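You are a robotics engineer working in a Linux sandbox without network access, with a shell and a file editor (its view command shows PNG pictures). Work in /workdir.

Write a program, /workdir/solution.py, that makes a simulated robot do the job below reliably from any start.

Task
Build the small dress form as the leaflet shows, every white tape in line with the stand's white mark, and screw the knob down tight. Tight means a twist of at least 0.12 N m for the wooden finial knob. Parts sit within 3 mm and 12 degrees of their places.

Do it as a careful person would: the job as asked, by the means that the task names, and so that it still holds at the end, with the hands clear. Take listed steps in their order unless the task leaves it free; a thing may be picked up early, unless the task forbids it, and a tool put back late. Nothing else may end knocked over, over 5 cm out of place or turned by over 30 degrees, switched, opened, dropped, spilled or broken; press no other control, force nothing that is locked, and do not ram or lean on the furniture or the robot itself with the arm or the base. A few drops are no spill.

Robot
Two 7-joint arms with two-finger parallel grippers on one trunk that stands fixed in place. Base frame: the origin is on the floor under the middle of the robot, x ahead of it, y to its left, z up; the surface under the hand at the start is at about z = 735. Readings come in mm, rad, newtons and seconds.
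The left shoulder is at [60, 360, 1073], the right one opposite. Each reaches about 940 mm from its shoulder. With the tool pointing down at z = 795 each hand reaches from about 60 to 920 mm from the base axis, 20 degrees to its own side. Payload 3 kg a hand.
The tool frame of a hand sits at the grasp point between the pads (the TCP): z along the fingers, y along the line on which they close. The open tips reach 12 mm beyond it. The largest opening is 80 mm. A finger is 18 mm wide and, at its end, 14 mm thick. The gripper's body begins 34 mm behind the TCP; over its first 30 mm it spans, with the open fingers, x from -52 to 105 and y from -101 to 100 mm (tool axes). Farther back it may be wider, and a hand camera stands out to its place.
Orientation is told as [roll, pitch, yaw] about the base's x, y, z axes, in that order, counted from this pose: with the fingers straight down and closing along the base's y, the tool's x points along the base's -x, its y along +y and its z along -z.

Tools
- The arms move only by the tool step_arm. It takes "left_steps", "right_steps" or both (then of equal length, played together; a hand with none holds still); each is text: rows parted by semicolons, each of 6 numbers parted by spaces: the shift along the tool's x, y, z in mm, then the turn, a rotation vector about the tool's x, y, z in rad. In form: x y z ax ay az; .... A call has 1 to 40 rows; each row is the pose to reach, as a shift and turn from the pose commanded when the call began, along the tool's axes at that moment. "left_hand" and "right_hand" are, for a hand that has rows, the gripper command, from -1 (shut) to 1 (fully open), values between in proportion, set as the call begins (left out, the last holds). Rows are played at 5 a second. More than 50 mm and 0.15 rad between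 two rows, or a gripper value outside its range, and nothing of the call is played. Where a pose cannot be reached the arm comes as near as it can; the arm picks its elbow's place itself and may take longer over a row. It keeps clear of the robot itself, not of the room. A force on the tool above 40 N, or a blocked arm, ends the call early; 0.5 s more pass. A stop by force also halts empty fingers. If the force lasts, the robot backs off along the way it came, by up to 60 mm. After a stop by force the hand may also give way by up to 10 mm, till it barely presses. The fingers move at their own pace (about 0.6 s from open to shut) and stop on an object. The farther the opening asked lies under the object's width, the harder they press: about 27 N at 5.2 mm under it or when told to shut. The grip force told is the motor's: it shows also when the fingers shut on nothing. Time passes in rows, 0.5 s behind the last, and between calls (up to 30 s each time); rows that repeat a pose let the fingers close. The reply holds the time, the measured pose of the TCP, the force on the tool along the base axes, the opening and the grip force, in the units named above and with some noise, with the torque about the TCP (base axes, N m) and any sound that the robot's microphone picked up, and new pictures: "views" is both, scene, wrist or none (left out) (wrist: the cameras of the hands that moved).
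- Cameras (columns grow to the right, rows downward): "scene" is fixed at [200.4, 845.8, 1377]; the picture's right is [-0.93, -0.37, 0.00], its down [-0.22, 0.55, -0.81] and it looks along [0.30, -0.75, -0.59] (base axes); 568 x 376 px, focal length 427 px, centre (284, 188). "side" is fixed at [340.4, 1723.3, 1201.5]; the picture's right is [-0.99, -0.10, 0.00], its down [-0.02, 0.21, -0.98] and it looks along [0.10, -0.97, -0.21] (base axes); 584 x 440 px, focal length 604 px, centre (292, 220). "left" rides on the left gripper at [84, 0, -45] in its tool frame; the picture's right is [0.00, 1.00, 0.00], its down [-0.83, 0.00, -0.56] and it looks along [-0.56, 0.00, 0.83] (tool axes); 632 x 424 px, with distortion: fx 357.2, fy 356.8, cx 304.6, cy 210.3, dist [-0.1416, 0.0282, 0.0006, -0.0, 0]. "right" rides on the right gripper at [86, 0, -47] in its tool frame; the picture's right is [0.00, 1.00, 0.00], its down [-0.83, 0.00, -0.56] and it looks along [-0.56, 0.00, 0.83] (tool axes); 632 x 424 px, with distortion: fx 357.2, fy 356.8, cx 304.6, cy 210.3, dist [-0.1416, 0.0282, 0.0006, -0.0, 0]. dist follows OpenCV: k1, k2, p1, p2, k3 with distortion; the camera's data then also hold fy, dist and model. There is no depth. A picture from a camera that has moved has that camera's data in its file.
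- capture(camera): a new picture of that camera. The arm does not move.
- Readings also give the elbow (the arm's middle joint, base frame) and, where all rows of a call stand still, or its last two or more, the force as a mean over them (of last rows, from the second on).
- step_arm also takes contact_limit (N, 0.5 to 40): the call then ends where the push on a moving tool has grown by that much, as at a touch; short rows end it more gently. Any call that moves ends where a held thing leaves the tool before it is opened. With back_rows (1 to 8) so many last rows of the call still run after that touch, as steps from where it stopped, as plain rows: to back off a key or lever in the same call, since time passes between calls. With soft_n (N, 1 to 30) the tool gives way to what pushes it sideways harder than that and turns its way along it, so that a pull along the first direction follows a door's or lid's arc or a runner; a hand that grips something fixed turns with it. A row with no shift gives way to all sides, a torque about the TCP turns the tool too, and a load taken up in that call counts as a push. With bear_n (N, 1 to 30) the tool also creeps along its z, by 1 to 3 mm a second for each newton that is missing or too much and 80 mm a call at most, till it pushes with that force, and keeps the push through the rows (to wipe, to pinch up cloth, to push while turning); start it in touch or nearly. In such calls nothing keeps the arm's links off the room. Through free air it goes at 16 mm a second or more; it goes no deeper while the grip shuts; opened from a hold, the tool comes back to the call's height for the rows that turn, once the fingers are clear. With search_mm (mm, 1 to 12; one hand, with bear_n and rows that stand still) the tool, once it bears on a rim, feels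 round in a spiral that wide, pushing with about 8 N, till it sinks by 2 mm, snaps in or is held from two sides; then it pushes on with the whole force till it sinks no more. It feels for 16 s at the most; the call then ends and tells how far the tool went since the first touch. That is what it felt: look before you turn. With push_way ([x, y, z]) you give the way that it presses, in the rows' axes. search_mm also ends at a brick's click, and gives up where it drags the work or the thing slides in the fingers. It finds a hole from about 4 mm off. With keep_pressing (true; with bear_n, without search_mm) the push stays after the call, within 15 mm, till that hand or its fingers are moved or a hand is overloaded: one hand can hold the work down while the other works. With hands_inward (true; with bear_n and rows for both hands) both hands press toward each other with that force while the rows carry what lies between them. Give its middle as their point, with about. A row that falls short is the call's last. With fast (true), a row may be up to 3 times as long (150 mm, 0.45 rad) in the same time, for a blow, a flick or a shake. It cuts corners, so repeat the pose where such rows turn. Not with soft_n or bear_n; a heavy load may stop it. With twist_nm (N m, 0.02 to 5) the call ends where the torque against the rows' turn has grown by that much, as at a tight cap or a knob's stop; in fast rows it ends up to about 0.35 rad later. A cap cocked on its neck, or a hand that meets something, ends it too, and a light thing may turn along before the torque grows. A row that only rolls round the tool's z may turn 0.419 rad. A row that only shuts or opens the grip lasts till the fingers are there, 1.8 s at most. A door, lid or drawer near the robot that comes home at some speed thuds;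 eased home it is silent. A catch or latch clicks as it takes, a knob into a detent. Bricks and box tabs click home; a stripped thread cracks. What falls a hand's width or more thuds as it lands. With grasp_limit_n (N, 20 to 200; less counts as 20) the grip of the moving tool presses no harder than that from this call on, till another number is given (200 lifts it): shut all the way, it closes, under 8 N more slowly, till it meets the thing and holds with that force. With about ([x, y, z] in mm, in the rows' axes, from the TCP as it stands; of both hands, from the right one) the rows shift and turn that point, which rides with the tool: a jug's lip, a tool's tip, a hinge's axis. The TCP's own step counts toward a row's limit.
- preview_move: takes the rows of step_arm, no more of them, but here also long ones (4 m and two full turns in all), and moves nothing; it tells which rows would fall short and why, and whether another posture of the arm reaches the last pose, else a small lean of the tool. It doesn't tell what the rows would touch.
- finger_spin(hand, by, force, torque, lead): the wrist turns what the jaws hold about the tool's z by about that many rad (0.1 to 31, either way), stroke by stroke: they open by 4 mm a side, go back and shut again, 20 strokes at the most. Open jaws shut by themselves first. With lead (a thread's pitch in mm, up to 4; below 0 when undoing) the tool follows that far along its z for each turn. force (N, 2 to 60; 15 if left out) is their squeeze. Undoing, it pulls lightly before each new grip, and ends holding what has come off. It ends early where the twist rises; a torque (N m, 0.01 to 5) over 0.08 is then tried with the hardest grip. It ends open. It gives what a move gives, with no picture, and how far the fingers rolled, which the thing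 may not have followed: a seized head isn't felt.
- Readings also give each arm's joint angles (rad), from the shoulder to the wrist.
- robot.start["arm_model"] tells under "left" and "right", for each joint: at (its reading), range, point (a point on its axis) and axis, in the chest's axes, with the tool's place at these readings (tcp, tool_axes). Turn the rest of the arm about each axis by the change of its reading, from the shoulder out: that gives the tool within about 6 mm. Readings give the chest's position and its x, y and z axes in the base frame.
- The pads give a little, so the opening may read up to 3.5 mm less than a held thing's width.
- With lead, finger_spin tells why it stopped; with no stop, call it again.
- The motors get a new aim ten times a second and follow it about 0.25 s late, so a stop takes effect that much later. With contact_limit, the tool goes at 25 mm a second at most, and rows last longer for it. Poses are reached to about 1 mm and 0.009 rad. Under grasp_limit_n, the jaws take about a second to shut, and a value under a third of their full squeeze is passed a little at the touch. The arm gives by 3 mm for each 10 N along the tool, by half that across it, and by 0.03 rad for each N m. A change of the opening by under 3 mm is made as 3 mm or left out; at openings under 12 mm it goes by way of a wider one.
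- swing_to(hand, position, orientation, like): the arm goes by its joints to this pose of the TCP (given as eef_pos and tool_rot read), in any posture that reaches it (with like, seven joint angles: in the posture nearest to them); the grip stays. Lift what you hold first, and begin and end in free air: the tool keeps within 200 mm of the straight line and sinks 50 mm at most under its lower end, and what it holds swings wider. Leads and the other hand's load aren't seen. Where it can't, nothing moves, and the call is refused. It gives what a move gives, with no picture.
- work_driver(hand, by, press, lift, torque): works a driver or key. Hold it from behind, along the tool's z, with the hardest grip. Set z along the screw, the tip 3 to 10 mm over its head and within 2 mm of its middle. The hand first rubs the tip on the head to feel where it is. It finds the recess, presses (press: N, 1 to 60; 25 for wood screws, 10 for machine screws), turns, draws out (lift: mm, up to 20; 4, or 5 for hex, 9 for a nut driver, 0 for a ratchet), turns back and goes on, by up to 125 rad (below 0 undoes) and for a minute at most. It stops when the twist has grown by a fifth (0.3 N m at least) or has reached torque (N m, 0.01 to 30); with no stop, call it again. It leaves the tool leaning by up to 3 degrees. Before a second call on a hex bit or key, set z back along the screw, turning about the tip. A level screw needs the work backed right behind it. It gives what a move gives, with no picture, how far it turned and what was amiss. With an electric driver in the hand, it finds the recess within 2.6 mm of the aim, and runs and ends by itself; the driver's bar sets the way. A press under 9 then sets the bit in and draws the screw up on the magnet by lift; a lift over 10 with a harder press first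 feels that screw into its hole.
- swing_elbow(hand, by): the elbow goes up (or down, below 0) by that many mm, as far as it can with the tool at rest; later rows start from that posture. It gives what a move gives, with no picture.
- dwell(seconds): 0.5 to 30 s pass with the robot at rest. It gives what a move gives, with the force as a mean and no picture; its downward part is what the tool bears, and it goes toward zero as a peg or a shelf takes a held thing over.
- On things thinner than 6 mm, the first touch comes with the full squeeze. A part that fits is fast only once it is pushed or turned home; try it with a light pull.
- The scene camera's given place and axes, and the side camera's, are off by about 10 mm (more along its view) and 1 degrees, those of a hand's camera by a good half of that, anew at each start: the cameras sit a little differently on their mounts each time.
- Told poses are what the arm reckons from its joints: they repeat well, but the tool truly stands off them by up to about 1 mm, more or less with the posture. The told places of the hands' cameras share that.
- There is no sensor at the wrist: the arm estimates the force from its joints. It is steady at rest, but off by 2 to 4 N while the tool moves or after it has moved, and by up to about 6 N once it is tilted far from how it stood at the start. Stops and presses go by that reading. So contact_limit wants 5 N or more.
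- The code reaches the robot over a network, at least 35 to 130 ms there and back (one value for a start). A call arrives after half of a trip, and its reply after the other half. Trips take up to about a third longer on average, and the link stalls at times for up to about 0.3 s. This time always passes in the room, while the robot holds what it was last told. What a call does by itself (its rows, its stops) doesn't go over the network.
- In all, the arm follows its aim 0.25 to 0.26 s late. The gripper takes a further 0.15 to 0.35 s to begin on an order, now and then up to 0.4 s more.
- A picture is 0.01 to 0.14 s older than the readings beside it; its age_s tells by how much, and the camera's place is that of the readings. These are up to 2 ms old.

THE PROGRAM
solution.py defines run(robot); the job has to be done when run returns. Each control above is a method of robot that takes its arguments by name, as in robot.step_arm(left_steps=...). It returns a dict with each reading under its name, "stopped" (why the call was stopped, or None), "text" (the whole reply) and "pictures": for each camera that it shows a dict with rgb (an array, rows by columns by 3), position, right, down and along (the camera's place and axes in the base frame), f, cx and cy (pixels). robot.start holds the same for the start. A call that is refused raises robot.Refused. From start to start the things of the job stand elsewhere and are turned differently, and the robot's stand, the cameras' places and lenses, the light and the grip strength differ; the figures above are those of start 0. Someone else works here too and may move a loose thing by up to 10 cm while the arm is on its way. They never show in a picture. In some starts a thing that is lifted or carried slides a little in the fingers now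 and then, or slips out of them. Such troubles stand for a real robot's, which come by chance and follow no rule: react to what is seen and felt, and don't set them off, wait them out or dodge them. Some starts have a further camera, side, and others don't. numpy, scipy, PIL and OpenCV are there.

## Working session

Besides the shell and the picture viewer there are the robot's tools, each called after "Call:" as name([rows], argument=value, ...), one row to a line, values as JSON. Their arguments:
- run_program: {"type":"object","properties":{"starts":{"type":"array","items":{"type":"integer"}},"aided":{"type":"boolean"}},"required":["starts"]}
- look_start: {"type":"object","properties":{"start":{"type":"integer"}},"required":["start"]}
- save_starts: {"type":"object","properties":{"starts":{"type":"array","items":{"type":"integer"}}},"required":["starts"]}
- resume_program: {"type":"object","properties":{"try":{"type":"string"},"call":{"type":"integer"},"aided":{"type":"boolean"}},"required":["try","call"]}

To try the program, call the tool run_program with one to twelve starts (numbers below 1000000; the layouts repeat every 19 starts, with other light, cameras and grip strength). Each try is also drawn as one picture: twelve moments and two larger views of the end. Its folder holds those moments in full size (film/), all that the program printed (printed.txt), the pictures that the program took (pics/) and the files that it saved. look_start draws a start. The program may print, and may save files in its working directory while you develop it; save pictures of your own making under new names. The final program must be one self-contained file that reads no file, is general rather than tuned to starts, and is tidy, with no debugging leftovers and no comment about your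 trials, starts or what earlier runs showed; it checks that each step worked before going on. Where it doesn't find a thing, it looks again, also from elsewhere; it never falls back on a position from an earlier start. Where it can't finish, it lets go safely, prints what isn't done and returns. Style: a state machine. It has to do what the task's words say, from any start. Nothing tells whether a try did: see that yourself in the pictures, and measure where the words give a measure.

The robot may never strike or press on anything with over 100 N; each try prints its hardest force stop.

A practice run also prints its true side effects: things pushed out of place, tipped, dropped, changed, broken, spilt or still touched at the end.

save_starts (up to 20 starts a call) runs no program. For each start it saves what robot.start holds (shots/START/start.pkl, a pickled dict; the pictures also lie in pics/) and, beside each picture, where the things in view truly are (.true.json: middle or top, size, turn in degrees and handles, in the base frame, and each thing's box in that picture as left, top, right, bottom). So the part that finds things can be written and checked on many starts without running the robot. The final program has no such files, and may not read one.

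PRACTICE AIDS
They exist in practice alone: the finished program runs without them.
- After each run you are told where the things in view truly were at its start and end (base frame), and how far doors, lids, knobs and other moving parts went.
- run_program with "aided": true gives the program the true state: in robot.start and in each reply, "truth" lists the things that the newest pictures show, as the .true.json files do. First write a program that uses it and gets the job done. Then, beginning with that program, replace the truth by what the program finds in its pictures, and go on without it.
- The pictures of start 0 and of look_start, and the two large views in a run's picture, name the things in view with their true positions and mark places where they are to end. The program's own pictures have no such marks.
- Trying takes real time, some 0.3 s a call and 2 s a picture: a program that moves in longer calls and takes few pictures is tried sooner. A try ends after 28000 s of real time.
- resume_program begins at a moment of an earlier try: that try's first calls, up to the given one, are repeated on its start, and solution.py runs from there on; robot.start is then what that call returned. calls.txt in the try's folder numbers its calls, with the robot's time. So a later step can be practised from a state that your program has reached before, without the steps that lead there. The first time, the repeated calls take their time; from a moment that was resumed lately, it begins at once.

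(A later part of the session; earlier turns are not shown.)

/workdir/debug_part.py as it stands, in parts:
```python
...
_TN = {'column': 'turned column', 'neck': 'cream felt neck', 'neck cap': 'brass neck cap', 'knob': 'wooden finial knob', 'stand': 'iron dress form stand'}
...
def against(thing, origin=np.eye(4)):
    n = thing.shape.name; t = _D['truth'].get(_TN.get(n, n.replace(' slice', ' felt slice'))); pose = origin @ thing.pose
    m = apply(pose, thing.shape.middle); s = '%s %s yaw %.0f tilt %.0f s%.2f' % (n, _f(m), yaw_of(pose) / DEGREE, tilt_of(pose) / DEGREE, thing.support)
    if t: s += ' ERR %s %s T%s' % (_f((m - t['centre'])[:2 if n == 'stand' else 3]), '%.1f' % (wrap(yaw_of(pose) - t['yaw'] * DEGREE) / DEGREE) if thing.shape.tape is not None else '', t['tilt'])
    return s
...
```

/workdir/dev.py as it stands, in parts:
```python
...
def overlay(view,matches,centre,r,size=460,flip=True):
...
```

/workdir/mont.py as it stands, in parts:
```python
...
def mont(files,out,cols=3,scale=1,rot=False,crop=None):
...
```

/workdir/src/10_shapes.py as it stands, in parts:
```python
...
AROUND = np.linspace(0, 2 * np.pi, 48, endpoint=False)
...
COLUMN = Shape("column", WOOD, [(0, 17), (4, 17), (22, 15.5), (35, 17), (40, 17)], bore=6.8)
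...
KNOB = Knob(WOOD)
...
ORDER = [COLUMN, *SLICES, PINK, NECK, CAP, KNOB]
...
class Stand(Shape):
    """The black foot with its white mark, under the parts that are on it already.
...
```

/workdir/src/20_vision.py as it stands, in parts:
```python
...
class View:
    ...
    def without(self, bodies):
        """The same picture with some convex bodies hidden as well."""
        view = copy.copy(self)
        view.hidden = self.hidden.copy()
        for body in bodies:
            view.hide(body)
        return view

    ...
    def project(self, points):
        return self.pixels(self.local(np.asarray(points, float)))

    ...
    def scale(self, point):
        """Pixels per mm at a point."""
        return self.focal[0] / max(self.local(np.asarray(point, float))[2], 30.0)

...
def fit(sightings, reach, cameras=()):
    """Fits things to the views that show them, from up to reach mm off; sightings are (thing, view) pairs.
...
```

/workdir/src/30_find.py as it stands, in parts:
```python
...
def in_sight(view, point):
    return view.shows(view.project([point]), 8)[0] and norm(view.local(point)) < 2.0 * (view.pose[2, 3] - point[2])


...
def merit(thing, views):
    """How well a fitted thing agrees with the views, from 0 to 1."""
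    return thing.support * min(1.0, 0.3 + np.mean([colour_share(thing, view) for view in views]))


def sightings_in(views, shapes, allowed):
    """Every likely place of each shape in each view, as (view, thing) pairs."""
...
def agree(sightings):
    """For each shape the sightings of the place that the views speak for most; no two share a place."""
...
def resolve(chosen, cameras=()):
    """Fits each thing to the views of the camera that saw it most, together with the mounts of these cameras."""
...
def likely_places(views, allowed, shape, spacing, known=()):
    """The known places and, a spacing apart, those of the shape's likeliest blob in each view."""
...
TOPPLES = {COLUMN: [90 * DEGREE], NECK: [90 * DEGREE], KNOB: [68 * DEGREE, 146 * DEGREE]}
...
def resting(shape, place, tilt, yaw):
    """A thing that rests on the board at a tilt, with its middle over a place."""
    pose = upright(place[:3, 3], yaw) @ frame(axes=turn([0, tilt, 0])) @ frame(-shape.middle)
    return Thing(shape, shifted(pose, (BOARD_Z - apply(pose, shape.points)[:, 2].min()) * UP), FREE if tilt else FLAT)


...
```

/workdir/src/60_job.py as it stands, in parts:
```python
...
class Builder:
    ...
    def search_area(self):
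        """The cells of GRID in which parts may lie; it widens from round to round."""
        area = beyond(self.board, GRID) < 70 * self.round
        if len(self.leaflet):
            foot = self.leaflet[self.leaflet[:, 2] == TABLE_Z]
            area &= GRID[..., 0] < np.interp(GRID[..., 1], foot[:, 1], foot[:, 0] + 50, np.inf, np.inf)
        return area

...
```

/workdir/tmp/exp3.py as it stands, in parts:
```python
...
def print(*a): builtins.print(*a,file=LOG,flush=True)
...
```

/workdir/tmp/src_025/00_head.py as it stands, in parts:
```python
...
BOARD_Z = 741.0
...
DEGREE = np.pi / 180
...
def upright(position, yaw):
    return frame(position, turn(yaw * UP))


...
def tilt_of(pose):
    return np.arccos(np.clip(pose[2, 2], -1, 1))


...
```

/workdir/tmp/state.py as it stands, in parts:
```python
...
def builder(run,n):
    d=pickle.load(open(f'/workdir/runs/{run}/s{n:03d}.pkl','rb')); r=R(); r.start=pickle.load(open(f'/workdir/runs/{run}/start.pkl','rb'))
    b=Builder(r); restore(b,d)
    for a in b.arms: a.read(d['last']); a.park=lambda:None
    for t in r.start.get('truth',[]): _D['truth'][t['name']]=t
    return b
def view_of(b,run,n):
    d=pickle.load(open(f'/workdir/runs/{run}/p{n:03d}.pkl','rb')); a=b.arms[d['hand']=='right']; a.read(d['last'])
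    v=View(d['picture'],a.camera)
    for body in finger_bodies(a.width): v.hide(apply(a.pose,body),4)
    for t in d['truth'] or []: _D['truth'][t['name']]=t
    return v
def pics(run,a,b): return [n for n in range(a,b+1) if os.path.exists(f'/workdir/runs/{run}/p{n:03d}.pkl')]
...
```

```bash
cd /workdir && ls runs/036_start113 | head -80 | tr '\n' ' '; echo; cat runs/036_start113/printed.txt; grep -v "^ *[0-9]* *[0-9]* *[0-9]* *swing\|slice\|neck" runs/036_start113/log.txt | cut -c1-200 | tail -90
```

```text
calls.txt film film.png k049_column.jpg k053_neckcap.jpg k056_neckcap.jpg k064_neckcap.jpg k069_knob.jpg k072_knob.jpg k082_column.jpg k085_column.jpg k113_column.jpg k116_knob.jpg k138_column.jpg k142_knob.jpg k164_column.jpg k168_knob.jpg k190_column.jpg k194_knob.jpg k216_column.jpg k220_knob.jpg k242_column.jpg k245_knob.jpg k267_column.jpg k271_knob.jpg log.txt p005.pkl p007.pkl p009.pkl p011.pkl p014.pkl p016.pkl p018.pkl p020.pkl p026.pkl p030.pkl p034.pkl p039.pkl p043.pkl p047.pkl p053.pkl p056.pkl p064.pkl p069.pkl p072.pkl p082.pkl p085.pkl p097.pkl p099.pkl p101.pkl p103.pkl p106.pkl p108.pkl p110.pkl p112.pkl p116.pkl p122.pkl p124.pkl p126.pkl p128.pkl p131.pkl p133.pkl p135.pkl p137.pkl p142.pkl p148.pkl p150.pkl p152.pkl p154.pkl p157.pkl p159.pkl p161.pkl p163.pkl p168.pkl p174.pkl p176.pkl p178.pkl p180.pkl p183.pkl p185.pkl 
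neck cap: it was set aside to be taken anew
| [('turned', 0), ('wooden', 0)] {'neck cap': 1}
knob: it isn't where it was
knob: it isn't where it was
knob: it isn't where it was
knob: it isn't where it was
knob: it isn't where it was
knob: it isn't where it was
knob: it isn't where it was
Not done, as it isn't where it was. Not in place: column, purple slice, blue slice, teal slice, green slice, yellow slice, orange slice, red slice, pink slice, neck, neck cap, knob
138  295  294    topple 1.57 0.79 column [488.6 75.6 757.3] yaw 13 tilt 91 s0.85 ERR [-0.4 -0.4 -0.7]  T90 0.77
138  295  297    topple 0 0 knob [501.2 -326.4 756.5] yaw -0 tilt 0 s0.70 ERR [0.2 1.6 1.5]  T71 0.70
138  295  298    topple 1.19 0.00 knob [500.4 -327.3 755.3] yaw 28 tilt 63 s0.97 ERR [-0.6 0.7 0.3]  T71 0.89
138  295  298    topple 1.19 0.79 knob [500.3 -327.3 755.2] yaw 44 tilt 64 s0.97 ERR [-0.7 0.7 0.2]  T71 0.89
138  295  299   column [488.6 75.6 757.3] yaw 13 tilt 91 s0.00 ERR [-0.4 -0.4 -0.7]  T90
138  295  299   knob [500.3 -327.3 755.2] yaw 44 tilt 64 s0.00 ERR [-0.7 0.7 0.2]  T71
139  311  306 PLAN_NEXT
139  311  309 plan right knob False 32.80 [502.6 -325.1 756.8 -0.0 -0.0 43.8]
139  311  309 APPROACH
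142  319  313 seen knob [500.6 -327.6 755.2] yaw 44 tilt 64 s0.42 ERR [-0.4 0.4 0.2]  T71 merit 0.42 k142_knob.jpg
142  319  313 RECOVER
145  324  317 LOOK_ROUND
164  356  339 TAKE_STOCK
164  356  341 stand stand [570.0 -59.5 750.3] yaw -90 tilt 0 s0.78 ERR [0.0 0.5] -0.4 T0
164  356  341 seat column [-0.0 0.0 1.0 -0.1 -0.1 0.0] merit 0.00 k164_column.jpg
164  356  350    topple 1.57 0.00 column [488.8 75.4 756.9] yaw 14 tilt 90 s0.87 ERR [-0.2 -0.6 -1.1]  T90 0.79
164  356  350    topple 1.57 0.79 column [488.9 75.5 757.0] yaw 14 tilt 90 s0.87 ERR [-0.1 -0.5 -1.0]  T90 0.79
164  356  353    topple 0 0 knob [501.1 -326.2 756.5] yaw -0 tilt 0 s0.69 ERR [0.1 1.8 1.5]  T71 0.69
164  356  353    topple 1.19 0.00 knob [500.5 -326.9 755.6] yaw 28 tilt 64 s0.98 ERR [-0.5 1.1 0.6]  T71 0.90
164  356  355   column [488.9 75.5 757.0] yaw 14 tilt 90 s0.00 ERR [-0.1 -0.5 -1.0]  T90
164  356  355   knob [500.5 -326.9 755.6] yaw 44 tilt 64 s0.00 ERR [-0.5 1.1 0.6]  T71
165  372  361 PLAN_NEXT
165  372  363 plan right knob False 32.80 [502.8 -324.8 757.1 0.0 0.0 44.2]
165  372  363 APPROACH
168  379  366 seen knob [500.6 -327.6 755.6] yaw 44 tilt 64 s0.39 ERR [-0.4 0.4 0.6]  T71 merit 0.39 k168_knob.jpg
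168  379  366 RECOVER
171  385  369 LOOK_ROUND
190  417  390 TAKE_STOCK
190  417  392 stand stand [569.9 -59.8 750.3] yaw -90 tilt 0 s0.79 ERR [-0.1 0.2] 0.0 T0
190  417  392 seat column [-0.0 0.0 -1.8 -0.1 -0.0 0.0] merit 0.00 k190_column.jpg
190  417  402    topple 1.57 0.00 column [488.8 75.4 756.7] yaw 14 tilt 90 s0.89 ERR [-0.2 -0.6 -1.3]  T90 0.81
190  417  402    topple 1.57 0.79 column [489.0 75.6 757.0] yaw 14 tilt 89 s0.91 ERR [0.0 -0.4 -1.0]  T90 0.83
190  417  405    topple 0 0 knob [501.5 -326.4 756.5] yaw -0 tilt 0 s0.71 ERR [0.5 1.6 1.5]  T71 0.71
190  417  405    topple 1.19 0.79 knob [500.5 -327.3 755.5] yaw 44 tilt 65 s0.97 ERR [-0.5 0.7 0.5]  T71 0.89
190  417  405    topple 1.19 1.57 knob [500.5 -327.3 755.6] yaw 71 tilt 63 s0.97 ERR [-0.5 0.7 0.6]  T71 0.89
190  417  407   column [489.0 75.6 757.0] yaw 14 tilt 89 s0.00 ERR [0.0 -0.4 -1.0]  T90
190  417  407   knob [500.5 -327.3 755.6] yaw 44 tilt 63 s0.00 ERR [-0.5 0.7 0.6]  T71
191  434  413 PLAN_NEXT
191  434  416 plan right knob False 32.80 [502.8 -325.1 757.1 -0.0 -0.0 43.6]
191  434  416 APPROACH
194  441  423 seen knob [501.1 -327.6 755.6] yaw 43 tilt 63 s0.39 ERR [0.1 0.4 0.6]  T71 merit 0.39 k194_knob.jpg
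194  441  423 RECOVER
197  446  428 LOOK_ROUND
216  477  454 TAKE_STOCK
216  477  455 stand stand [569.9 -59.5 750.3] yaw -90 tilt 0 s0.79 ERR [-0.1 0.5] -0.0 T0
216  477  456 seat column [-0.0 0.0 -0.1 -0.1 -0.0 0.0] merit 0.00 k216_column.jpg
216  477  465    topple 1.57 0.00 column [488.3 75.9 757.2] yaw 13 tilt 91 s0.87 ERR [-0.7 -0.1 -0.8]  T90 0.79
216  477  465    topple 1.57 0.79 column [488.3 75.9 757.2] yaw 13 tilt 91 s0.87 ERR [-0.7 -0.1 -0.8]  T90 0.79
216  477  468    topple 0 0 knob [501.3 -326.5 756.5] yaw -0 tilt 0 s0.73 ERR [0.3 1.5 1.5]  T71 0.73
216  477  468    topple 1.19 0.00 knob [500.5 -327.2 755.6] yaw 28 tilt 64 s0.98 ERR [-0.5 0.8 0.6]  T71 0.90
216  477  468    topple 1.19 1.57 knob [500.5 -327.2 755.7] yaw 71 tilt 62 s0.98 ERR [-0.5 0.8 0.7]  T71 0.90
216  477  470   column [488.3 75.9 757.2] yaw 13 tilt 91 s0.00 ERR [-0.7 -0.1 -0.8]  T90
216  477  470   knob [500.5 -327.2 755.7] yaw 44 tilt 62 s0.00 ERR [-0.5 0.8 0.7]  T71
217  493  476 PLAN_NEXT
217  493  478 plan right knob False 32.80 [502.7 -325.0 757.4 -0.0 0.0 44.5]
217  493  478 APPROACH
220  501  483 seen knob [500.2 -328.1 755.7] yaw 44 tilt 62 s0.36 ERR [-0.8 -0.1 0.7]  T71 merit 0.36 k220_knob.jpg
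220  501  483 RECOVER
223  507  486 LOOK_ROUND
242  538  509 TAKE_STOCK
242  538  512 stand stand [569.9 -59.7 750.2] yaw -90 tilt 0 s0.79 ERR [-0.1 0.3] -0.2 T0
242  538  512 seat column [-0.0 0.0 -0.6 -0.1 -0.1 0.0] merit 0.00 k242_column.jpg
242  538  522    topple 1.57 0.00 column [488.6 75.8 757.7] yaw 13 tilt 91 s0.87 ERR [-0.4 -0.2 -0.3]  T90 0.79
242  538  522    topple 1.57 0.79 column [488.6 75.8 757.7] yaw 13 tilt 91 s0.88 ERR [-0.4 -0.2 -0.3]  T90 0.80
242  538  525    topple 0 0 knob [501.3 -326.6 756.5] yaw -0 tilt 0 s0.70 ERR [0.3 1.4 1.5]  T71 0.70
242  538  525    topple 1.19 0.79 knob [500.5 -327.4 754.7] yaw 44 tilt 67 s0.96 ERR [-0.5 0.6 -0.3]  T71 0.88
242  538  525    topple 1.19 1.57 knob [500.4 -327.4 755.3] yaw 71 tilt 61 s0.97 ERR [-0.6 0.6 0.3]  T71 0.89
242  538  526   column [488.6 75.8 757.7] yaw 13 tilt 91 s0.00 ERR [-0.4 -0.2 -0.3]  T90
242  538  526   knob [500.4 -327.4 755.3] yaw 44 tilt 61 s0.00 ERR [-0.6 0.6 0.3]  T71
242  538  526 PLAN_NEXT
242  538  529 plan right knob False 32.80 [502.6 -325.2 757.0 0.0 -0.0 44.5]
242  538  529 APPROACH
245  561  541 seen knob [500.2 -328.0 755.3] yaw 44 tilt 61 s0.36 ERR [-0.8 0.0 0.3]  T71 merit 0.36 k245_knob.jpg
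245  561  541 RECOVER
248  567  544 LOOK_ROUND
267  597  566 TAKE_STOCK
267  597  568 stand stand [569.9 -59.6 750.2] yaw -90 tilt 0 s0.79 ERR [-0.1 0.4] -0.2 T0
267  597  568 seat column [-0.0 0.0 1.1 -0.1 -0.1 0.0] merit 0.01 k267_column.jpg
267  597  581    topple 1.57 0.00 column [488.6 75.6 757.1] yaw 13 tilt 91 s0.88 ERR [-0.4 -0.4 -0.9]  T90 0.80
267  597  586    topple 0 0 knob [501.4 -326.5 756.5] yaw -0 tilt 0 s0.69 ERR [0.4 1.5 1.5]  T71 0.69
267  597  586    topple 1.19 0.00 knob [500.6 -327.2 755.0] yaw 32 tilt 67 s0.97 ERR [-0.4 0.8 -0.0]  T71 0.89
267  597  586    topple 1.19 0.79 knob [500.6 -327.2 755.3] yaw 44 tilt 66 s0.98 ERR [-0.4 0.8 0.3]  T71 0.90
267  597  586    topple 1.19 1.57 knob [500.5 -327.2 755.6] yaw 71 tilt 62 s0.98 ERR [-0.5 0.8 0.6]  T71 0.90
267  597  587   column [488.6 75.6 757.1] yaw 13 tilt 91 s0.00 ERR [-0.4 -0.4 -0.9]  T90
267  597  587   knob [500.5 -327.2 755.6] yaw 44 tilt 62 s0.00 ERR [-0.5 0.8 0.6]  T71
268  614  593 PLAN_NEXT
268  614  595 plan right knob False 32.80 [502.7 -325.1 757.2 0.0 0.0 43.7]
268  614  595 APPROACH
271  621  599 seen knob [500.4 -327.6 755.5] yaw 44 tilt 62 s0.36 ERR [-0.6 0.4 0.5]  T71 merit 0.36 k271_knob.jpg
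271  621  599 GIVE_UP
```

View /workdir/runs/036_start113/k142_knob.jpg

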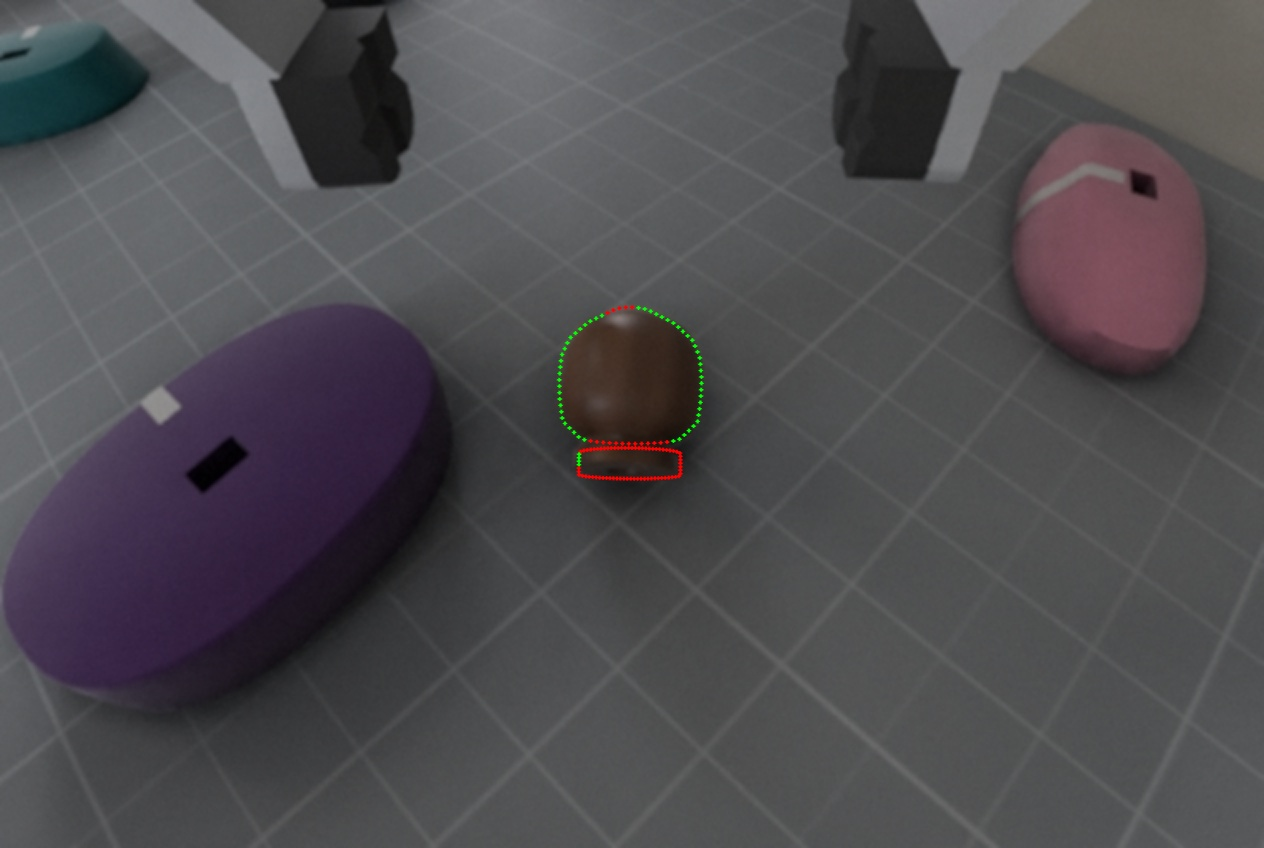

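```bash
cd /workdir && for s in 112 114; do echo == $s; cat runs/036_start$s/printed.txt; grep -v "swing\|slice\|neck\|topple\|stand stand\|seat " runs/036_start$s/log.txt | grep -v "^ *[0-9]* *[0-9]* *[0-9]* [A-Z_]*$" | cut -c1-170 | tail -75; done
```

```text
== 112
green slice: it was set aside to be taken anew
| [('turned', 0), ('wooden', 0)] {'green slice': 1}
knob: it was set aside to be taken anew
| [('turned', 90), ('wooden', 0)] {'knob': 1}
column: it isn't where it was
knob: it was set aside to be taken anew
column: it was set aside to be taken anew
| [('turned', 180), ('wooden', 0)] {'column': 2, 'knob': 1}
column: it isn't where it was
knob: it was set aside to be taken anew
| [('turned', 180), ('wooden', 0)] {'column': 1, 'knob': 1}
 37   63   51 left [-3.6 0.6 -2.5 -6.2 29.0 -14.0]
 50   90   82 right [-2.0 -4.3 -5.0 -25.5 -0.9 33.6]
 50   90  108   knob [380.1 -78.4 756.5] yaw -0 tilt 0 s0.97 ERR [-0.9 -0.4 0.5]  T0
 50   90  108   column [492.5 333.7 761.0] yaw 0 tilt 0 s0.98 ERR [-1.5 -0.3 -0.0]  T0
 59  128  130 width 49.40 [-0.8 -0.1 2.5]
 63  138  138    ! step_arm stopped in row 12 (left hand): the force on the tool changed by as much as was asked; the commanded pose now lies on the row's line, as far al
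 68  147  146 plan left column True 46.00 [492.5 333.7 772.0 -0.0 14.0 -150.0]
 71  156  153 seen knob [379.6 -78.1 756.4] yaw 0 tilt 0 s0.98 ERR [-1.4 -0.1 0.4]  T0 merit 0.98 k071_knob.jpg
 74  160  156 between 0.95 [-0.5 0.2 0.0 0.0 -0.2 -0.0] k074_knob.jpg
 75  163  158 width 26.50 [0.1 2.4 -2.0]
 84  184  175 seen column [493.1 332.8 761.0] yaw 0 tilt 0 s0.90 ERR [-0.9 -1.2 0.0]  T0 merit 0.90 k084_column.jpg
 87  188  178 between 0.79 [-0.1 0.4 0.0 -0.1 -0.3 -0.0] k087_column.jpg
 88  191  181 width 33.10 [-2.2 0.3 3.1]
116  241  236   column [554.7 -47.6 763.1] yaw 28 tilt 13 s0.00 ERR [-2.3 1.4 5.1]  T90
116  241  236   knob [558.3 -250.1 754.2] yaw 90 tilt 61 s0.00 ERR [-1.7 -0.1 -0.8]  T70
118  255  246 plan right knob False 38.80 [558.3 -247.0 755.9 -0.0 40.0 90.4]
121  262  252 seen knob [558.3 -248.9 754.2] yaw 90 tilt 61 s0.70 ERR [-1.7 1.1 -0.8]  T70 merit 0.70 k121_knob.jpg
124  266  256 between 0.43 [-0.9 -0.1 0.1 -0.2 0.1 0.1] k124_knob.jpg
125  269  260 width 26.20 [-0.3 1.3 1.1]
129  279  274    ! step_arm stopped in row 12 (right hand): the force on the tool changed by as much as was asked; the commanded pose now lies on the row's line, as far a
132  282  277 seen knob [553.1 -212.4 756.4] yaw 30 tilt 0 s0.90 ERR [-0.9 -0.4 0.4]  T0 merit 0.90 k132_knob.jpg
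134  287  281 plan right column True 46.00 [556.9 -46.4 773.8 6.7 11.4 59.1]
137  292  285 seen knob [552.8 -211.0 756.4] yaw 30 tilt 0 s0.97 ERR [-1.2 1.0 0.4]  T0 merit 0.97 k137_knob.jpg
140  296  288 between 0.91 [-0.3 -0.7 -0.1 0.0 -0.1 -0.0] k140_knob.jpg
141  299  290 width 26.10 [-2.5 0.1 -0.9]
150  318  308 seen column [552.0 -52.1 761.0] yaw 27 tilt 0 s0.13 ERR [-5.0 -3.1 3.0]  T90 merit 0.13 k150_column.jpg
173  355  349   column [556.0 -49.2 757.2] yaw -16 tilt 89 s0.00 ERR [-1.0 -0.2 -0.8]  T90
173  355  349   knob [523.4 -209.3 754.7] yaw 46 tilt 58 s0.00 ERR [-1.6 -0.3 -0.3]  T68
175  371  358 plan right knob False 38.80 [525.5 -207.1 756.6 -0.0 40.0 46.1]
178  378  363 seen knob [523.7 -208.8 754.7] yaw 46 tilt 58 s0.79 ERR [-1.3 0.2 -0.3]  T68 merit 0.79 k178_knob.jpg
181  382  365 between 0.60 [-0.9 0.6 0.2 -0.4 0.2 0.2] k181_knob.jpg
182  385  367 width 26.20 [-1.6 2.8 -1.8]
186  395  375    ! step_arm stopped in row 14 (right hand): the force on the tool changed by as much as was asked; the commanded pose now lies on the row's line, as far a
189  399  378 seen knob [555.9 -212.1 756.4] yaw 30 tilt 0 s0.97 ERR [-1.1 -0.1 0.4]  T0 merit 0.97 k189_knob.jpg
191  404  380 plan right column False 46.00 [566.5 -52.3 757.4 0.0 -16.0 163.5]
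194  410  384 seen column [555.7 -49.0 757.1] yaw -16 tilt 89 s0.62 ERR [-1.3 -0.0 -0.9]  T90 merit 0.62 k194_column.jpg
197  413  386 between 0.63 [0.2 -0.0 -0.4 0.1 0.4 0.3] k197_column.jpg
198  416  389 width 32.80 [-0.8 0.3 -1.9]
202  428  400    ! step_arm stopped in row 12 (right hand): the force on the tool changed by as much as was asked; the commanded pose now lies on the row's line, as far a
205  431  403 seen column [500.0 -102.8 761.0] yaw -100 tilt 0 s0.87 ERR [-2.0 0.2 -0.0]  T180 merit 0.87 k205_column.jpg
207  435  406 plan right column True 46.00 [500.0 -102.8 772.0 0.0 -0.0 -40.3]
210  441  409 seen knob [555.6 -211.4 756.4] yaw 30 tilt 0 s0.98 ERR [-1.4 0.6 0.4]  T0 merit 0.98 k210_knob.jpg
213  444  412 between 0.91 [-0.3 -0.3 -0.2 0.0 -0.1 -0.0] k213_knob.jpg
214  447  414 width 26.10 [-0.6 -0.1 -0.3]
223  471  440 seen column [502.1 -99.8 761.0] yaw -100 tilt 0 s0.01 ERR [33.1 -58.8 -0.0]  T180 merit 0.00 k223_column.jpg
246  511  485   column [453.4 -15.0 761.0] yaw 0 tilt 0 s0.94 ERR [-1.6 -0.0 -0.0]  T180
246  511  485   knob [589.8 -166.1 755.2] yaw -94 tilt 66 s0.00 ERR [-1.2 -0.1 0.2]  T68
248  525  494 plan right knob False 38.80 [589.5 -169.2 756.6 0.0 -16.0 85.6]
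251  531  497 seen knob [589.9 -166.4 755.1] yaw -94 tilt 66 s0.85 ERR [-1.1 -0.4 0.1]  T68 merit 0.85 k251_knob.jpg
254  535  499 between 0.68 [0.7 -0.2 0.3 -0.0 -0.1 -0.0] k254_knob.jpg
255  538  502 width 26.10 [-0.5 1.8 -1.6]
259  548  513    ! step_arm stopped in row 13 (right hand): the force on the tool changed by as much as was asked; the commanded pose now lies on the row's line, as far a
262  551  516 seen knob [558.8 -210.6 756.5] yaw -100 tilt 0 s0.96 ERR [-2.2 0.4 0.5]  T0 merit 0.96 k262_knob.jpg
264  556  519 plan right column True 46.00 [453.4 -15.1 772.0 -0.0 0.0 150.0]
== 114
| [('turned', 0), ('wooden', 0)] {}
column: it was set aside to be taken anew
| [('turned', 180), ('wooden', 68)] {'column': 1}
column: it isn't where it was
| [('turned', 180), ('wooden', 68)] {'column': 1}
knob: it could only be set down aslant
knob: it could only be set down aslant
knob: it could only be set down aslant
column: it could only be set down aslant
| [('turned', 180), ('wooden', 0)] {'knob': 3, 'column': 1}
 35   58   47 left [-4.1 3.2 0.9 8.3 43.9 -36.1]
 48   86   75 right [3.8 0.7 -10.0 32.9 2.2 -14.7]
 48   86  103   knob [447.9 -109.8 756.5] yaw 0 tilt 0 s0.98 ERR [-1.1 0.2 0.5]  T0
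 48   86  103   column [303.7 65.6 761.0] yaw 0 tilt 0 s0.97 ERR [-0.3 -0.4 -0.0]  T0
 48   86  106 plan right column True 46.00 [303.7 65.6 772.0 0.0 0.0 0.0]
 51  116  120 seen knob [448.4 -108.7 756.5] yaw 0 tilt 0 s0.95 ERR [-0.6 1.3 0.5]  T0 merit 0.95 k051_knob.jpg
 54  119  123 between 0.86 [-0.1 0.2 -0.5 0.1 -0.1 -0.0] k054_knob.jpg
 55  122  126 width 26.10 [-0.5 -0.3 0.9]
 64  143  139 seen column [303.9 66.3 761.1] yaw -0 tilt 0 s0.91 ERR [-0.1 0.3 0.1]  T0 merit 0.91 k064_column.jpg
 67  146  142 between 0.84 [0.4 0.5 -0.7 0.1 0.2 -0.0] k067_column.jpg
 68  149  144 width 33.50 [-0.6 -0.5 1.1]
 94  196  194   knob [455.4 -126.4 756.5] yaw -0 tilt 0 s0.79 ERR [-1.6 0.6 1.5]  T68
 94  196  194   column [390.0 161.2 758.3] yaw -52 tilt 89 s0.00 ERR [1.0 -0.8 0.3]  T90
 94  196  195 plan right column False 46.00 [396.8 152.6 758.6 0.0 -16.0 128.1]
 97  211  203 seen column [387.5 162.4 758.3] yaw -52 tilt 89 s0.80 ERR [-1.5 0.4 0.3]  T90 merit 0.80 k097_column.jpg
100  215  206 between 0.64 [-0.2 -0.1 -0.1 -0.0 0.1 -0.0] k100_column.jpg
101  218  209 width 32.80 [-1.2 1.5 0.1]
105  229  221    ! step_arm stopped in row 13 (right hand): the force on the tool changed by as much as was asked; the commanded pose now lies on the row's line, as far a
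108  232  223 seen column [362.5 87.1 761.0] yaw -100 tilt 0 s0.85 ERR [-1.5 1.1 -0.0]  T180 merit 0.85 k108_column.jpg
110  237  227 plan left column True 46.00 [362.5 87.1 772.0 0.0 -0.0 169.7]
113  242  231 seen knob [454.0 -126.8 756.5] yaw -0 tilt 0 s0.44 ERR [-3.0 0.2 1.5]  T68 merit 0.44 k113_knob.jpg
135  276  276   column [364.3 84.7 761.0] yaw -0 tilt 0 s0.94 ERR [0.3 -1.3 -0.0]  T180
135  276  276   knob [455.3 -126.2 756.5] yaw -0 tilt 0 s0.81 ERR [-1.7 0.8 1.5]  T68
136  289  285 plan left column True 46.00 [364.3 84.7 772.0 -0.0 0.0 150.0]
139  296  290 seen knob [455.5 -127.7 756.5] yaw -0 tilt 0 s0.56 ERR [-1.5 -0.7 1.5]  T68 merit 0.56 k139_knob.jpg
142  300  293 between 0.32 [-0.0 0.6 0.2 0.0 0.0 -0.0] k142_knob.jpg
143  303  296 width 27.30 [0.0 -0.6 1.0]
152  322  313 seen column [364.9 85.7 761.0] yaw 0 tilt 0 s0.94 ERR [0.9 -0.3 -0.0]  T180 merit 0.94 k152_column.jpg
155  326  316 between 0.83 [0.0 0.5 0.4 -0.0 -0.3 0.0] k155_column.jpg
156  329  320 width 33.50 [0.1 0.0 -0.2]
182  379  372   column [358.9 163.5 757.7] yaw 84 tilt 90 s0.00 ERR [-0.1 -1.5 -0.3]  T90
182  379  372   knob [456.1 -222.3 757.6] yaw 134 tilt 149 s0.00 ERR [-0.9 -0.3 1.6]  T146
182  379  374 plan left knob False 38.80 [454.8 -221.0 754.6 0.0 -16.0 -45.8]
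185  399  382 seen knob [457.6 -222.3 757.5] yaw 134 tilt 149 s0.47 ERR [0.6 -0.3 1.5]  T146 merit 0.47 k185_knob.jpg
188  402  385 between 0.75 [1.0 0.2 -0.1 0.0 0.0 -0.0] k188_knob.jpg
189  406  387 width 26.10 [0.8 0.4 0.7]
193  416  398    ! step_arm stopped in row 12 (left hand): the force on the tool changed by as much as was asked; the commanded pose now lies on the row's line, as far al
217  453  443   column [358.9 163.4 757.2] yaw 83 tilt 90 s0.00 ERR [-0.1 -1.6 -0.8]  T90
217  453  443   knob [600.6 162.6 753.3] yaw 151 tilt 91 s0.00 ERR [0.6 -1.4 -1.7]  T90
217  453  445 plan left knob False 38.80 [597.6 164.3 753.2 0.0 0.0 -29.2]
220  473  457 seen knob [601.7 163.2 753.4] yaw 151 tilt 91 s1.00 ERR [1.7 -0.8 -1.6]  T90 merit 1.00 k220_knob.jpg
223  477  460 between 0.63 [-0.4 0.4 -0.6 0.0 0.2 -0.1] k223_knob.jpg
224  480  463 width 26.10 [-0.3 0.4 0.7]
228  490  474    ! step_arm stopped in row 13 (left hand): the force on the tool changed by as much as was asked; the commanded pose now lies on the row's line, as far al
252  528  514   column [359.0 163.6 758.0] yaw 84 tilt 90 s0.00 ERR [0.0 -1.4 -0.0]  T90
252  528  514   knob [465.0 -173.3 754.4] yaw 39 tilt 90 s0.00 ERR [-1.0 0.7 -0.6]  T90
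252  528  516 plan right knob False 38.80 [467.7 -171.1 754.4 0.0 -16.0 -140.6]
255  548  526 seen knob [463.5 -174.3 754.5] yaw 40 tilt 90 s0.87 ERR [-2.5 -0.3 -0.5]  T90 merit 0.87 k255_knob.jpg
258  551  529 between 0.61 [0.1 0.6 -0.9 0.0 0.3 -0.0] k258_knob.jpg
259  554  531 width 26.10 [-2.3 0.0 0.0]
263  567  547    ! step_arm stopped in row 13 (right hand): the force on the tool changed by as much as was asked; the commanded pose now lies on the row's line, as far a
287  607  589   knob [492.6 -175.5 756.5] yaw 0 tilt 0 s0.99 ERR [-1.4 0.5 0.5]  T0
287  607  589   column [359.1 163.7 757.7] yaw 83 tilt 90 s0.00 ERR [0.1 -1.3 -0.3]  T90
287  607  591 plan left column False 46.00 [360.4 174.7 757.7 0.0 0.0 -96.7]
290  624  599 seen column [359.1 164.3 757.8] yaw 84 tilt 90 s0.85 ERR [0.1 -0.7 -0.2]  T90 merit 0.85 k290_column.jpg
293  628  601 between 0.82 [0.5 -0.0 -0.3 -0.0 0.3 -0.1] k293_column.jpg
294  631  603 width 32.40 [0.8 -0.1 1.0]
298  641  612    ! step_arm stopped in row 13 (left hand): the force on the tool changed by as much as was asked; the commanded pose now lies on the row's line, as far al
322  678  649   knob [492.8 -175.4 756.5] yaw -0 tilt 0 s0.99 ERR [-1.2 0.6 0.5]  T0
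322  678  649   column [356.8 141.2 761.0] yaw 0 tilt 0 s0.95 ERR [-0.2 -0.8 -0.0]  T180
322  678  651 plan right column True 46.00 [356.8 141.2 772.0 -0.0 0.0 0.0]
```

```bash
cd /workdir && grep "topple" runs/036_start114/log.txt | head -12 | cut -c1-170; grep "^116" runs/036_start112/log.txt | cut -c1-170; cat tmp/t_lying2.py; cat tmp/t_stock.py; ls runs | tr '\n' ' '
```

```text
 94  196  192    topple 1.57 2.36 column [390.0 161.1 758.3] yaw 128 tilt 90 s0.74 ERR [1.0 -0.9 0.3]  T90 0.66
 94  196  192    topple 1.57 5.50 column [390.0 161.2 758.3] yaw -52 tilt 89 s0.80 ERR [1.0 -0.8 0.3]  T90 0.72
 94  196  193    topple 0 0 knob [455.4 -126.4 756.5] yaw -0 tilt 0 s0.79 ERR [-1.6 0.6 1.5]  T68 0.79
135  276  274    topple 0 0 knob [455.3 -126.2 756.5] yaw -0 tilt 0 s0.81 ERR [-1.7 0.8 1.5]  T68 0.81
182  379  370    topple 1.57 1.57 column [358.9 163.5 757.7] yaw 84 tilt 90 s0.84 ERR [-0.1 -1.5 -0.3]  T90 0.76
182  379  371    topple 0 0 knob [455.7 -222.0 756.5] yaw 0 tilt 0 s0.63 ERR [-1.3 0.0 0.5]  T146 0.63
182  379  371    topple 2.55 0.79 knob [456.2 -222.2 757.4] yaw -146 tilt 149 s0.82 ERR [-0.8 -0.2 1.4]  T146 0.74
182  379  372    topple 2.55 1.57 knob [456.2 -222.2 757.5] yaw 170 tilt 149 s0.82 ERR [-0.8 -0.2 1.5]  T146 0.74
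182  379  372    topple 2.55 2.36 knob [456.1 -222.2 757.5] yaw 132 tilt 148 s0.83 ERR [-0.9 -0.2 1.5]  T146 0.75
182  379  372    topple 2.55 3.14 knob [456.1 -222.3 757.6] yaw 94 tilt 149 s0.83 ERR [-0.9 -0.3 1.6]  T146 0.75
217  453  440    topple 1.57 1.57 column [358.9 163.4 757.2] yaw 84 tilt 90 s0.82 ERR [-0.1 -1.6 -0.8]  T90 0.74
217  453  441    topple 0 0 knob [598.8 163.2 756.5] yaw -0 tilt 0 s0.69 ERR [-1.2 -0.8 1.5]  T90 0.69
116  241  220 swing 0.04 [0.0 -0.4 0.0 0.1 0.1 -0.1]
116  241  220 TAKE_STOCK
116  241  222 stand stand [400.2 206.7 750.1] yaw -178 tilt 0 s0.81 ERR [-0.8 -0.3] -0.3 T0
116  241  222 seat column [-0.0 0.0 4.5 -0.0 -0.0 0.0] merit 0.01 k116_column.jpg
116  241  232    topple 0 0 neck [414.8 -2.8 749.0] yaw 0 tilt 0 s0.87 ERR [-1.2 0.2 -0.0]  T0 0.87
116  241  233    topple 0 0 knob [558.1 -248.1 756.5] yaw 0 tilt 0 s0.67 ERR [-1.9 1.9 1.5]  T70 0.67
116  241  233    topple 1.19 1.57 knob [558.5 -250.0 753.5] yaw 87 tilt 68 s0.78 ERR [-1.5 0.0 -1.5]  T70 0.70
116  241  233    topple 1.19 2.36 knob [558.3 -250.1 754.2] yaw 117 tilt 61 s0.81 ERR [-1.7 -0.1 -0.8]  T70 0.73
116  241  236   red slice [408.5 365.7 751.0] yaw 155 tilt 0 s0.97 ERR [-0.5 -0.3 0.0] 0.1 T0
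116  241  236   purple slice [530.6 -348.6 747.9] yaw -141 tilt 2 s0.94 ERR [-0.4 -1.6 -3.1] 0.1 T0
116  241  236   blue slice [662.0 352.1 751.0] yaw 168 tilt 0 s0.97 ERR [0.0 0.1 -0.0] 0.4 T0
116  241  236   pink slice [701.4 -371.9 752.0] yaw 18 tilt 0 s0.92 ERR [-0.6 0.1 -0.0] -0.2 T0
116  241  236   neck [414.8 -2.8 749.0] yaw -0 tilt 0 s0.80 ERR [-1.2 0.2 -0.0]  T0
116  241  236   orange slice [532.4 76.7 751.0] yaw 14 tilt 0 s0.96 ERR [-0.6 -0.3 -0.0] 0.0 T0
116  241  236   yellow slice [391.9 -313.7 751.0] yaw -167 tilt 0 s0.99 ERR [-1.1 0.3 -0.0] -0.2 T0
116  241  236   green slice [588.8 231.7 751.0] yaw -170 tilt 0 s0.93 ERR [-0.2 -0.3 -0.0] 0.4 T0
116  241  236   teal slice [370.4 -169.2 748.4] yaw -123 tilt 3 s0.94 ERR [-1.6 0.8 -2.6] 0.1 T0
116  241  236   neck cap [344.8 -19.0 744.2] yaw -180 tilt 19 s0.00 ERR [-2.2 1.0 -1.8]  T22
116  241  236   column [554.7 -47.6 763.1] yaw 28 tilt 13 s0.00 ERR [-2.3 1.4 5.1]  T90
116  241  236   knob [558.3 -250.1 754.2] yaw 90 tilt 61 s0.00 ERR [-1.7 -0.1 -0.8]  T70
import state,time
from state import *
ims=[]
for run in sys.argv[1:]:
    n=int([l for l in open(f'/workdir/runs/{run}/log.txt') if 'TAKE_STOCK' in l][-1].split()[0]); b=builder(run,n); b.round=1
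    V=[view_of(b,run,k) for k in pics(run,0,n)[-8:]]
    V=[v.without(map(b.stand.place,Stand().bodies)) for v in V]
    t=time.time(); r=find_parts(V,b.search_area(),ORDER); print(run,'%.0fs'%(time.time()-t))
    for sh in (COLUMN,KNOB,NECK):
        print('  ',sh in r and against(r[sh]))
        if sh in r and is_toppled(r[sh]):
            ims+=[overlay(m.view,[m],m.view.project(r[sh].middle),26,250) for m in r[sh].matches[:3]]
mont(ims,'/workdir/tmp/o2.png',cols=6)
import state
from state import *
import time
for run in sys.argv[1:]:
    L=[l for l in open(f'/workdir/runs/{run}/log.txt') if 'TAKE_STOCK' in l]; n=int(L[0].split()[0])
    b=builder(run,n); b.views=[view_of(b,run,k) for k in pics(run,0,n)]; b.round=1; out=[]
    def note(*a):
        if a[0] in (' ','stand'):
            s=a[1]; e=np.array(s.split('ERR [')[1].split(']')[0].split(),float); tl=float(s.split('tilt ')[1].split()[0]); T=float(s.split(' T')[-1]); y=s.split('ERR [')[1].split(']')[1].split('T')[0].strip()
            if norm(e)>3 or abs(tl-T)>3 or (y and abs(float(y))>3): out.append(s)
    state.note=note
    t=time.time(); st=b.take_stock(); print(run,st,len(b.loose),'%.0fs'%(time.time()-t),*out,sep='\n   ' if out else ' ')
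002_start0 003_start0 004_start0 005_start0 005_start1 005_start2 005_start3 005_start4 005_start5 005_start6 005_start7 005_start8 005_start9 006_start0 007_start0 008_start0 009_start0 010_start0 011_start0 012_start0 013_start0 014_start0 014_start1 015_start0 016_start0 017_start0 018_start0 019_start0 020_start0 021_start0 022_start0 023_start1 023_start10 023_start11 023_start13 023_start14 023_start3 023_start4 023_start5 023_start6 023_start7 023_start8 023_start9 024_start1 025_start0 025_start12 025_start14 025_start2 025_start4 025_start5 025_start7 025_start9 026_start0 027_start4 028_start4 029_start14 029_start15 029_start16 029_start17 029_start18 029_start23 029_start26 029_start28 030_start20 030_start22 030_start24 030_start25 030_start28 030_start29 030_start31 030_start33 031_start19 031_start21 031_start25 031_start27 031_start30 031_start32 031_start36 031_start43 032_start1000 032_start1001 032_start1002 032_start1003 032_start1004 032_start1005 032_start1006 032_start1007 033_start1001 034_start100 034_start1001 034_start101 034_start102 034_start103 034_start104 034_start105 034_start106 035_start107 035_start108 035_start109 035_start110 036_start111 036_start112 036_start113 036_start114 
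```

```bash
cd /workdir/tmp && cat > t_lying3.py <<'EOF'
import state,time
from state import *
state.note=lambda *a:None
cases=[a.split(':') for a in sys.argv[1:]]
ims=[]
for run,n in cases:
    n=int(n); b=builder(run,n); b.round=1
    V=[view_of(b,run,k) for k in pics(run,0,n)[-8:]]
    V=[v.without(map(b.stand.place,Stand().bodies)) for v in V]
    found=resolve(agree(sightings_in(V,ORDER,b.search_area())))
    print(run,n)
    for sh in (COLUMN,KNOB):
        print('  resolve',sh in found and against(found[sh]))
        t=_D['truth'][_TN[sh.name]]
        if t['tilt'] in (0,180): continue
        place=upright([*t['centre'][:2],BOARD_Z],0)
        nearest=sorted((v for v in V if in_sight(v,place[:3,3])),key=lambda v:-v.scale(place[:3,3]))
        own=[v for v in nearest if v.camera is nearest[0].camera][:4]
        res=[]
        for tilt,yaw in [(0,0),*itertools.product(TOPPLES[sh],AROUND[::6])]:
            th=resting(sh,place,tilt,yaw); fit([(th,v) for v in own],8); res.append((merit(th,own),tilt,th))
        print('     ',len(own),['%.2f/%.0f'%(m,tilt_of(th.pose)/DEGREE) for m,_,th in res])
        print('      places',[p[:2,3].round() for p in likely_places(V,b.search_area(),sh,20)], t['centre'])
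        for th in (res[0][2],max(res[1:],key=lambda r:r[0])[2]):
            ims+=[overlay(m.view,[m],m.view.project(th.middle),26,200) for m in th.matches[:4]]
mont(ims,'/workdir/tmp/o2.png',cols=8)
EOF
export OMP_NUM_THREADS=1 OPENBLAS_NUM_THREADS=1; timeout 500 python t_lying3.py 036_start112:116 036_start114:94 036_start114:135
```

```text
036_start112 116
  resolve column [554.7 -47.6 763.1] yaw -0 tilt 13 s0.62 ERR [-2.3 1.4 5.1]  T90Traceback (most recent call last):
  File "/workdir/tmp/t_lying3.py", line 14, in <module>
    t=_D['truth'][_TN[sh.name]]
      ^^
NameError: name '_D' is not defined
```

```bash
cd /workdir/tmp && sed -i 's/t=_D\[.truth.\]\[_TN/t=state._D["truth"][state._TN/' t_lying3.py; export OMP_NUM_THREADS=1 OPENBLAS_NUM_THREADS=1; timeout 500 python t_lying3.py 036_start112:116 036_start114:94 036_start114:135
```

```text
036_start112 116
  resolve column [554.7 -47.6 763.1] yaw -0 tilt 13 s0.62 ERR [-2.3 1.4 5.1]  T90
      4 ['0.22/0', '0.59/90', '0.20/82', '0.10/77', '0.61/92', '0.63/92', '0.18/89', '0.21/93', '0.59/90']
      places [array([555., -47.]), array([546., 112.]), array([525., 109.])] [557.0, -49.0, 758.0]
  resolve knob [558.1 -248.1 756.5] yaw 0 tilt 0 s0.67 ERR [-1.9 1.9 1.5]  T70
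      4 ['0.67/0', '0.41/74', '0.75/70', '0.77/69', '0.81/60', '0.69/23', '0.57/69', '0.54/68', '0.48/72', '0.66/165', '0.67/151', '0.71/139', '0.69/155', '0.65/169', '0.62/160', '0.62/155', '0.66/164']
      places [array([ 556., -247.]), array([545., 109.]), array([509., 102.])] [560.0, -250.0, 755.0]
036_start114 94
  resolve False
      2 ['0.31/0', '0.39/96', '0.31/80', '0.44/90', '0.74/90', '0.32/85', '0.16/74', '0.55/90', '0.80/89']
      places [array([388., 161.]), array([ 460., -123.])] [389.0, 162.0, 758.0]
  resolve knob [455.4 -126.4 756.5] yaw -0 tilt 0 s0.79 ERR [-1.6 0.6 1.5]  T68
      4 ['0.79/0', '0.69/42', '0.72/69', '0.80/69', '0.79/69', '0.52/71', '0.83/12', '0.71/53', '0.72/54', '0.65/167', '0.68/157', '0.78/126', '0.78/126', '0.76/168', '0.68/168', '0.67/160', '0.61/155']
      places [array([ 457., -128.]), array([390., 159.])] [457.0, -127.0, 755.0]
036_start114 135
  resolve column [364.3 84.7 761.0] yaw -0 tilt 0 s0.94 ERR [0.3 -1.3 -0.0]  T180
  resolve knob [455.3 -126.2 756.5] yaw -0 tilt 0 s0.81 ERR [-1.7 0.8 1.5]  T68
      4 ['0.81/0', '0.70/41', '0.58/68', '0.80/68', '0.81/68', '0.51/77', '0.82/12', '0.70/54', '0.71/54', '0.64/169', '0.77/168', '0.79/126', '0.79/125', '0.77/169', '0.69/167', '0.60/142', '0.59/154']
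      places [array([363.,  85.]), array([ 459., -126.])] [457.0, -127.0, 755.0]
```

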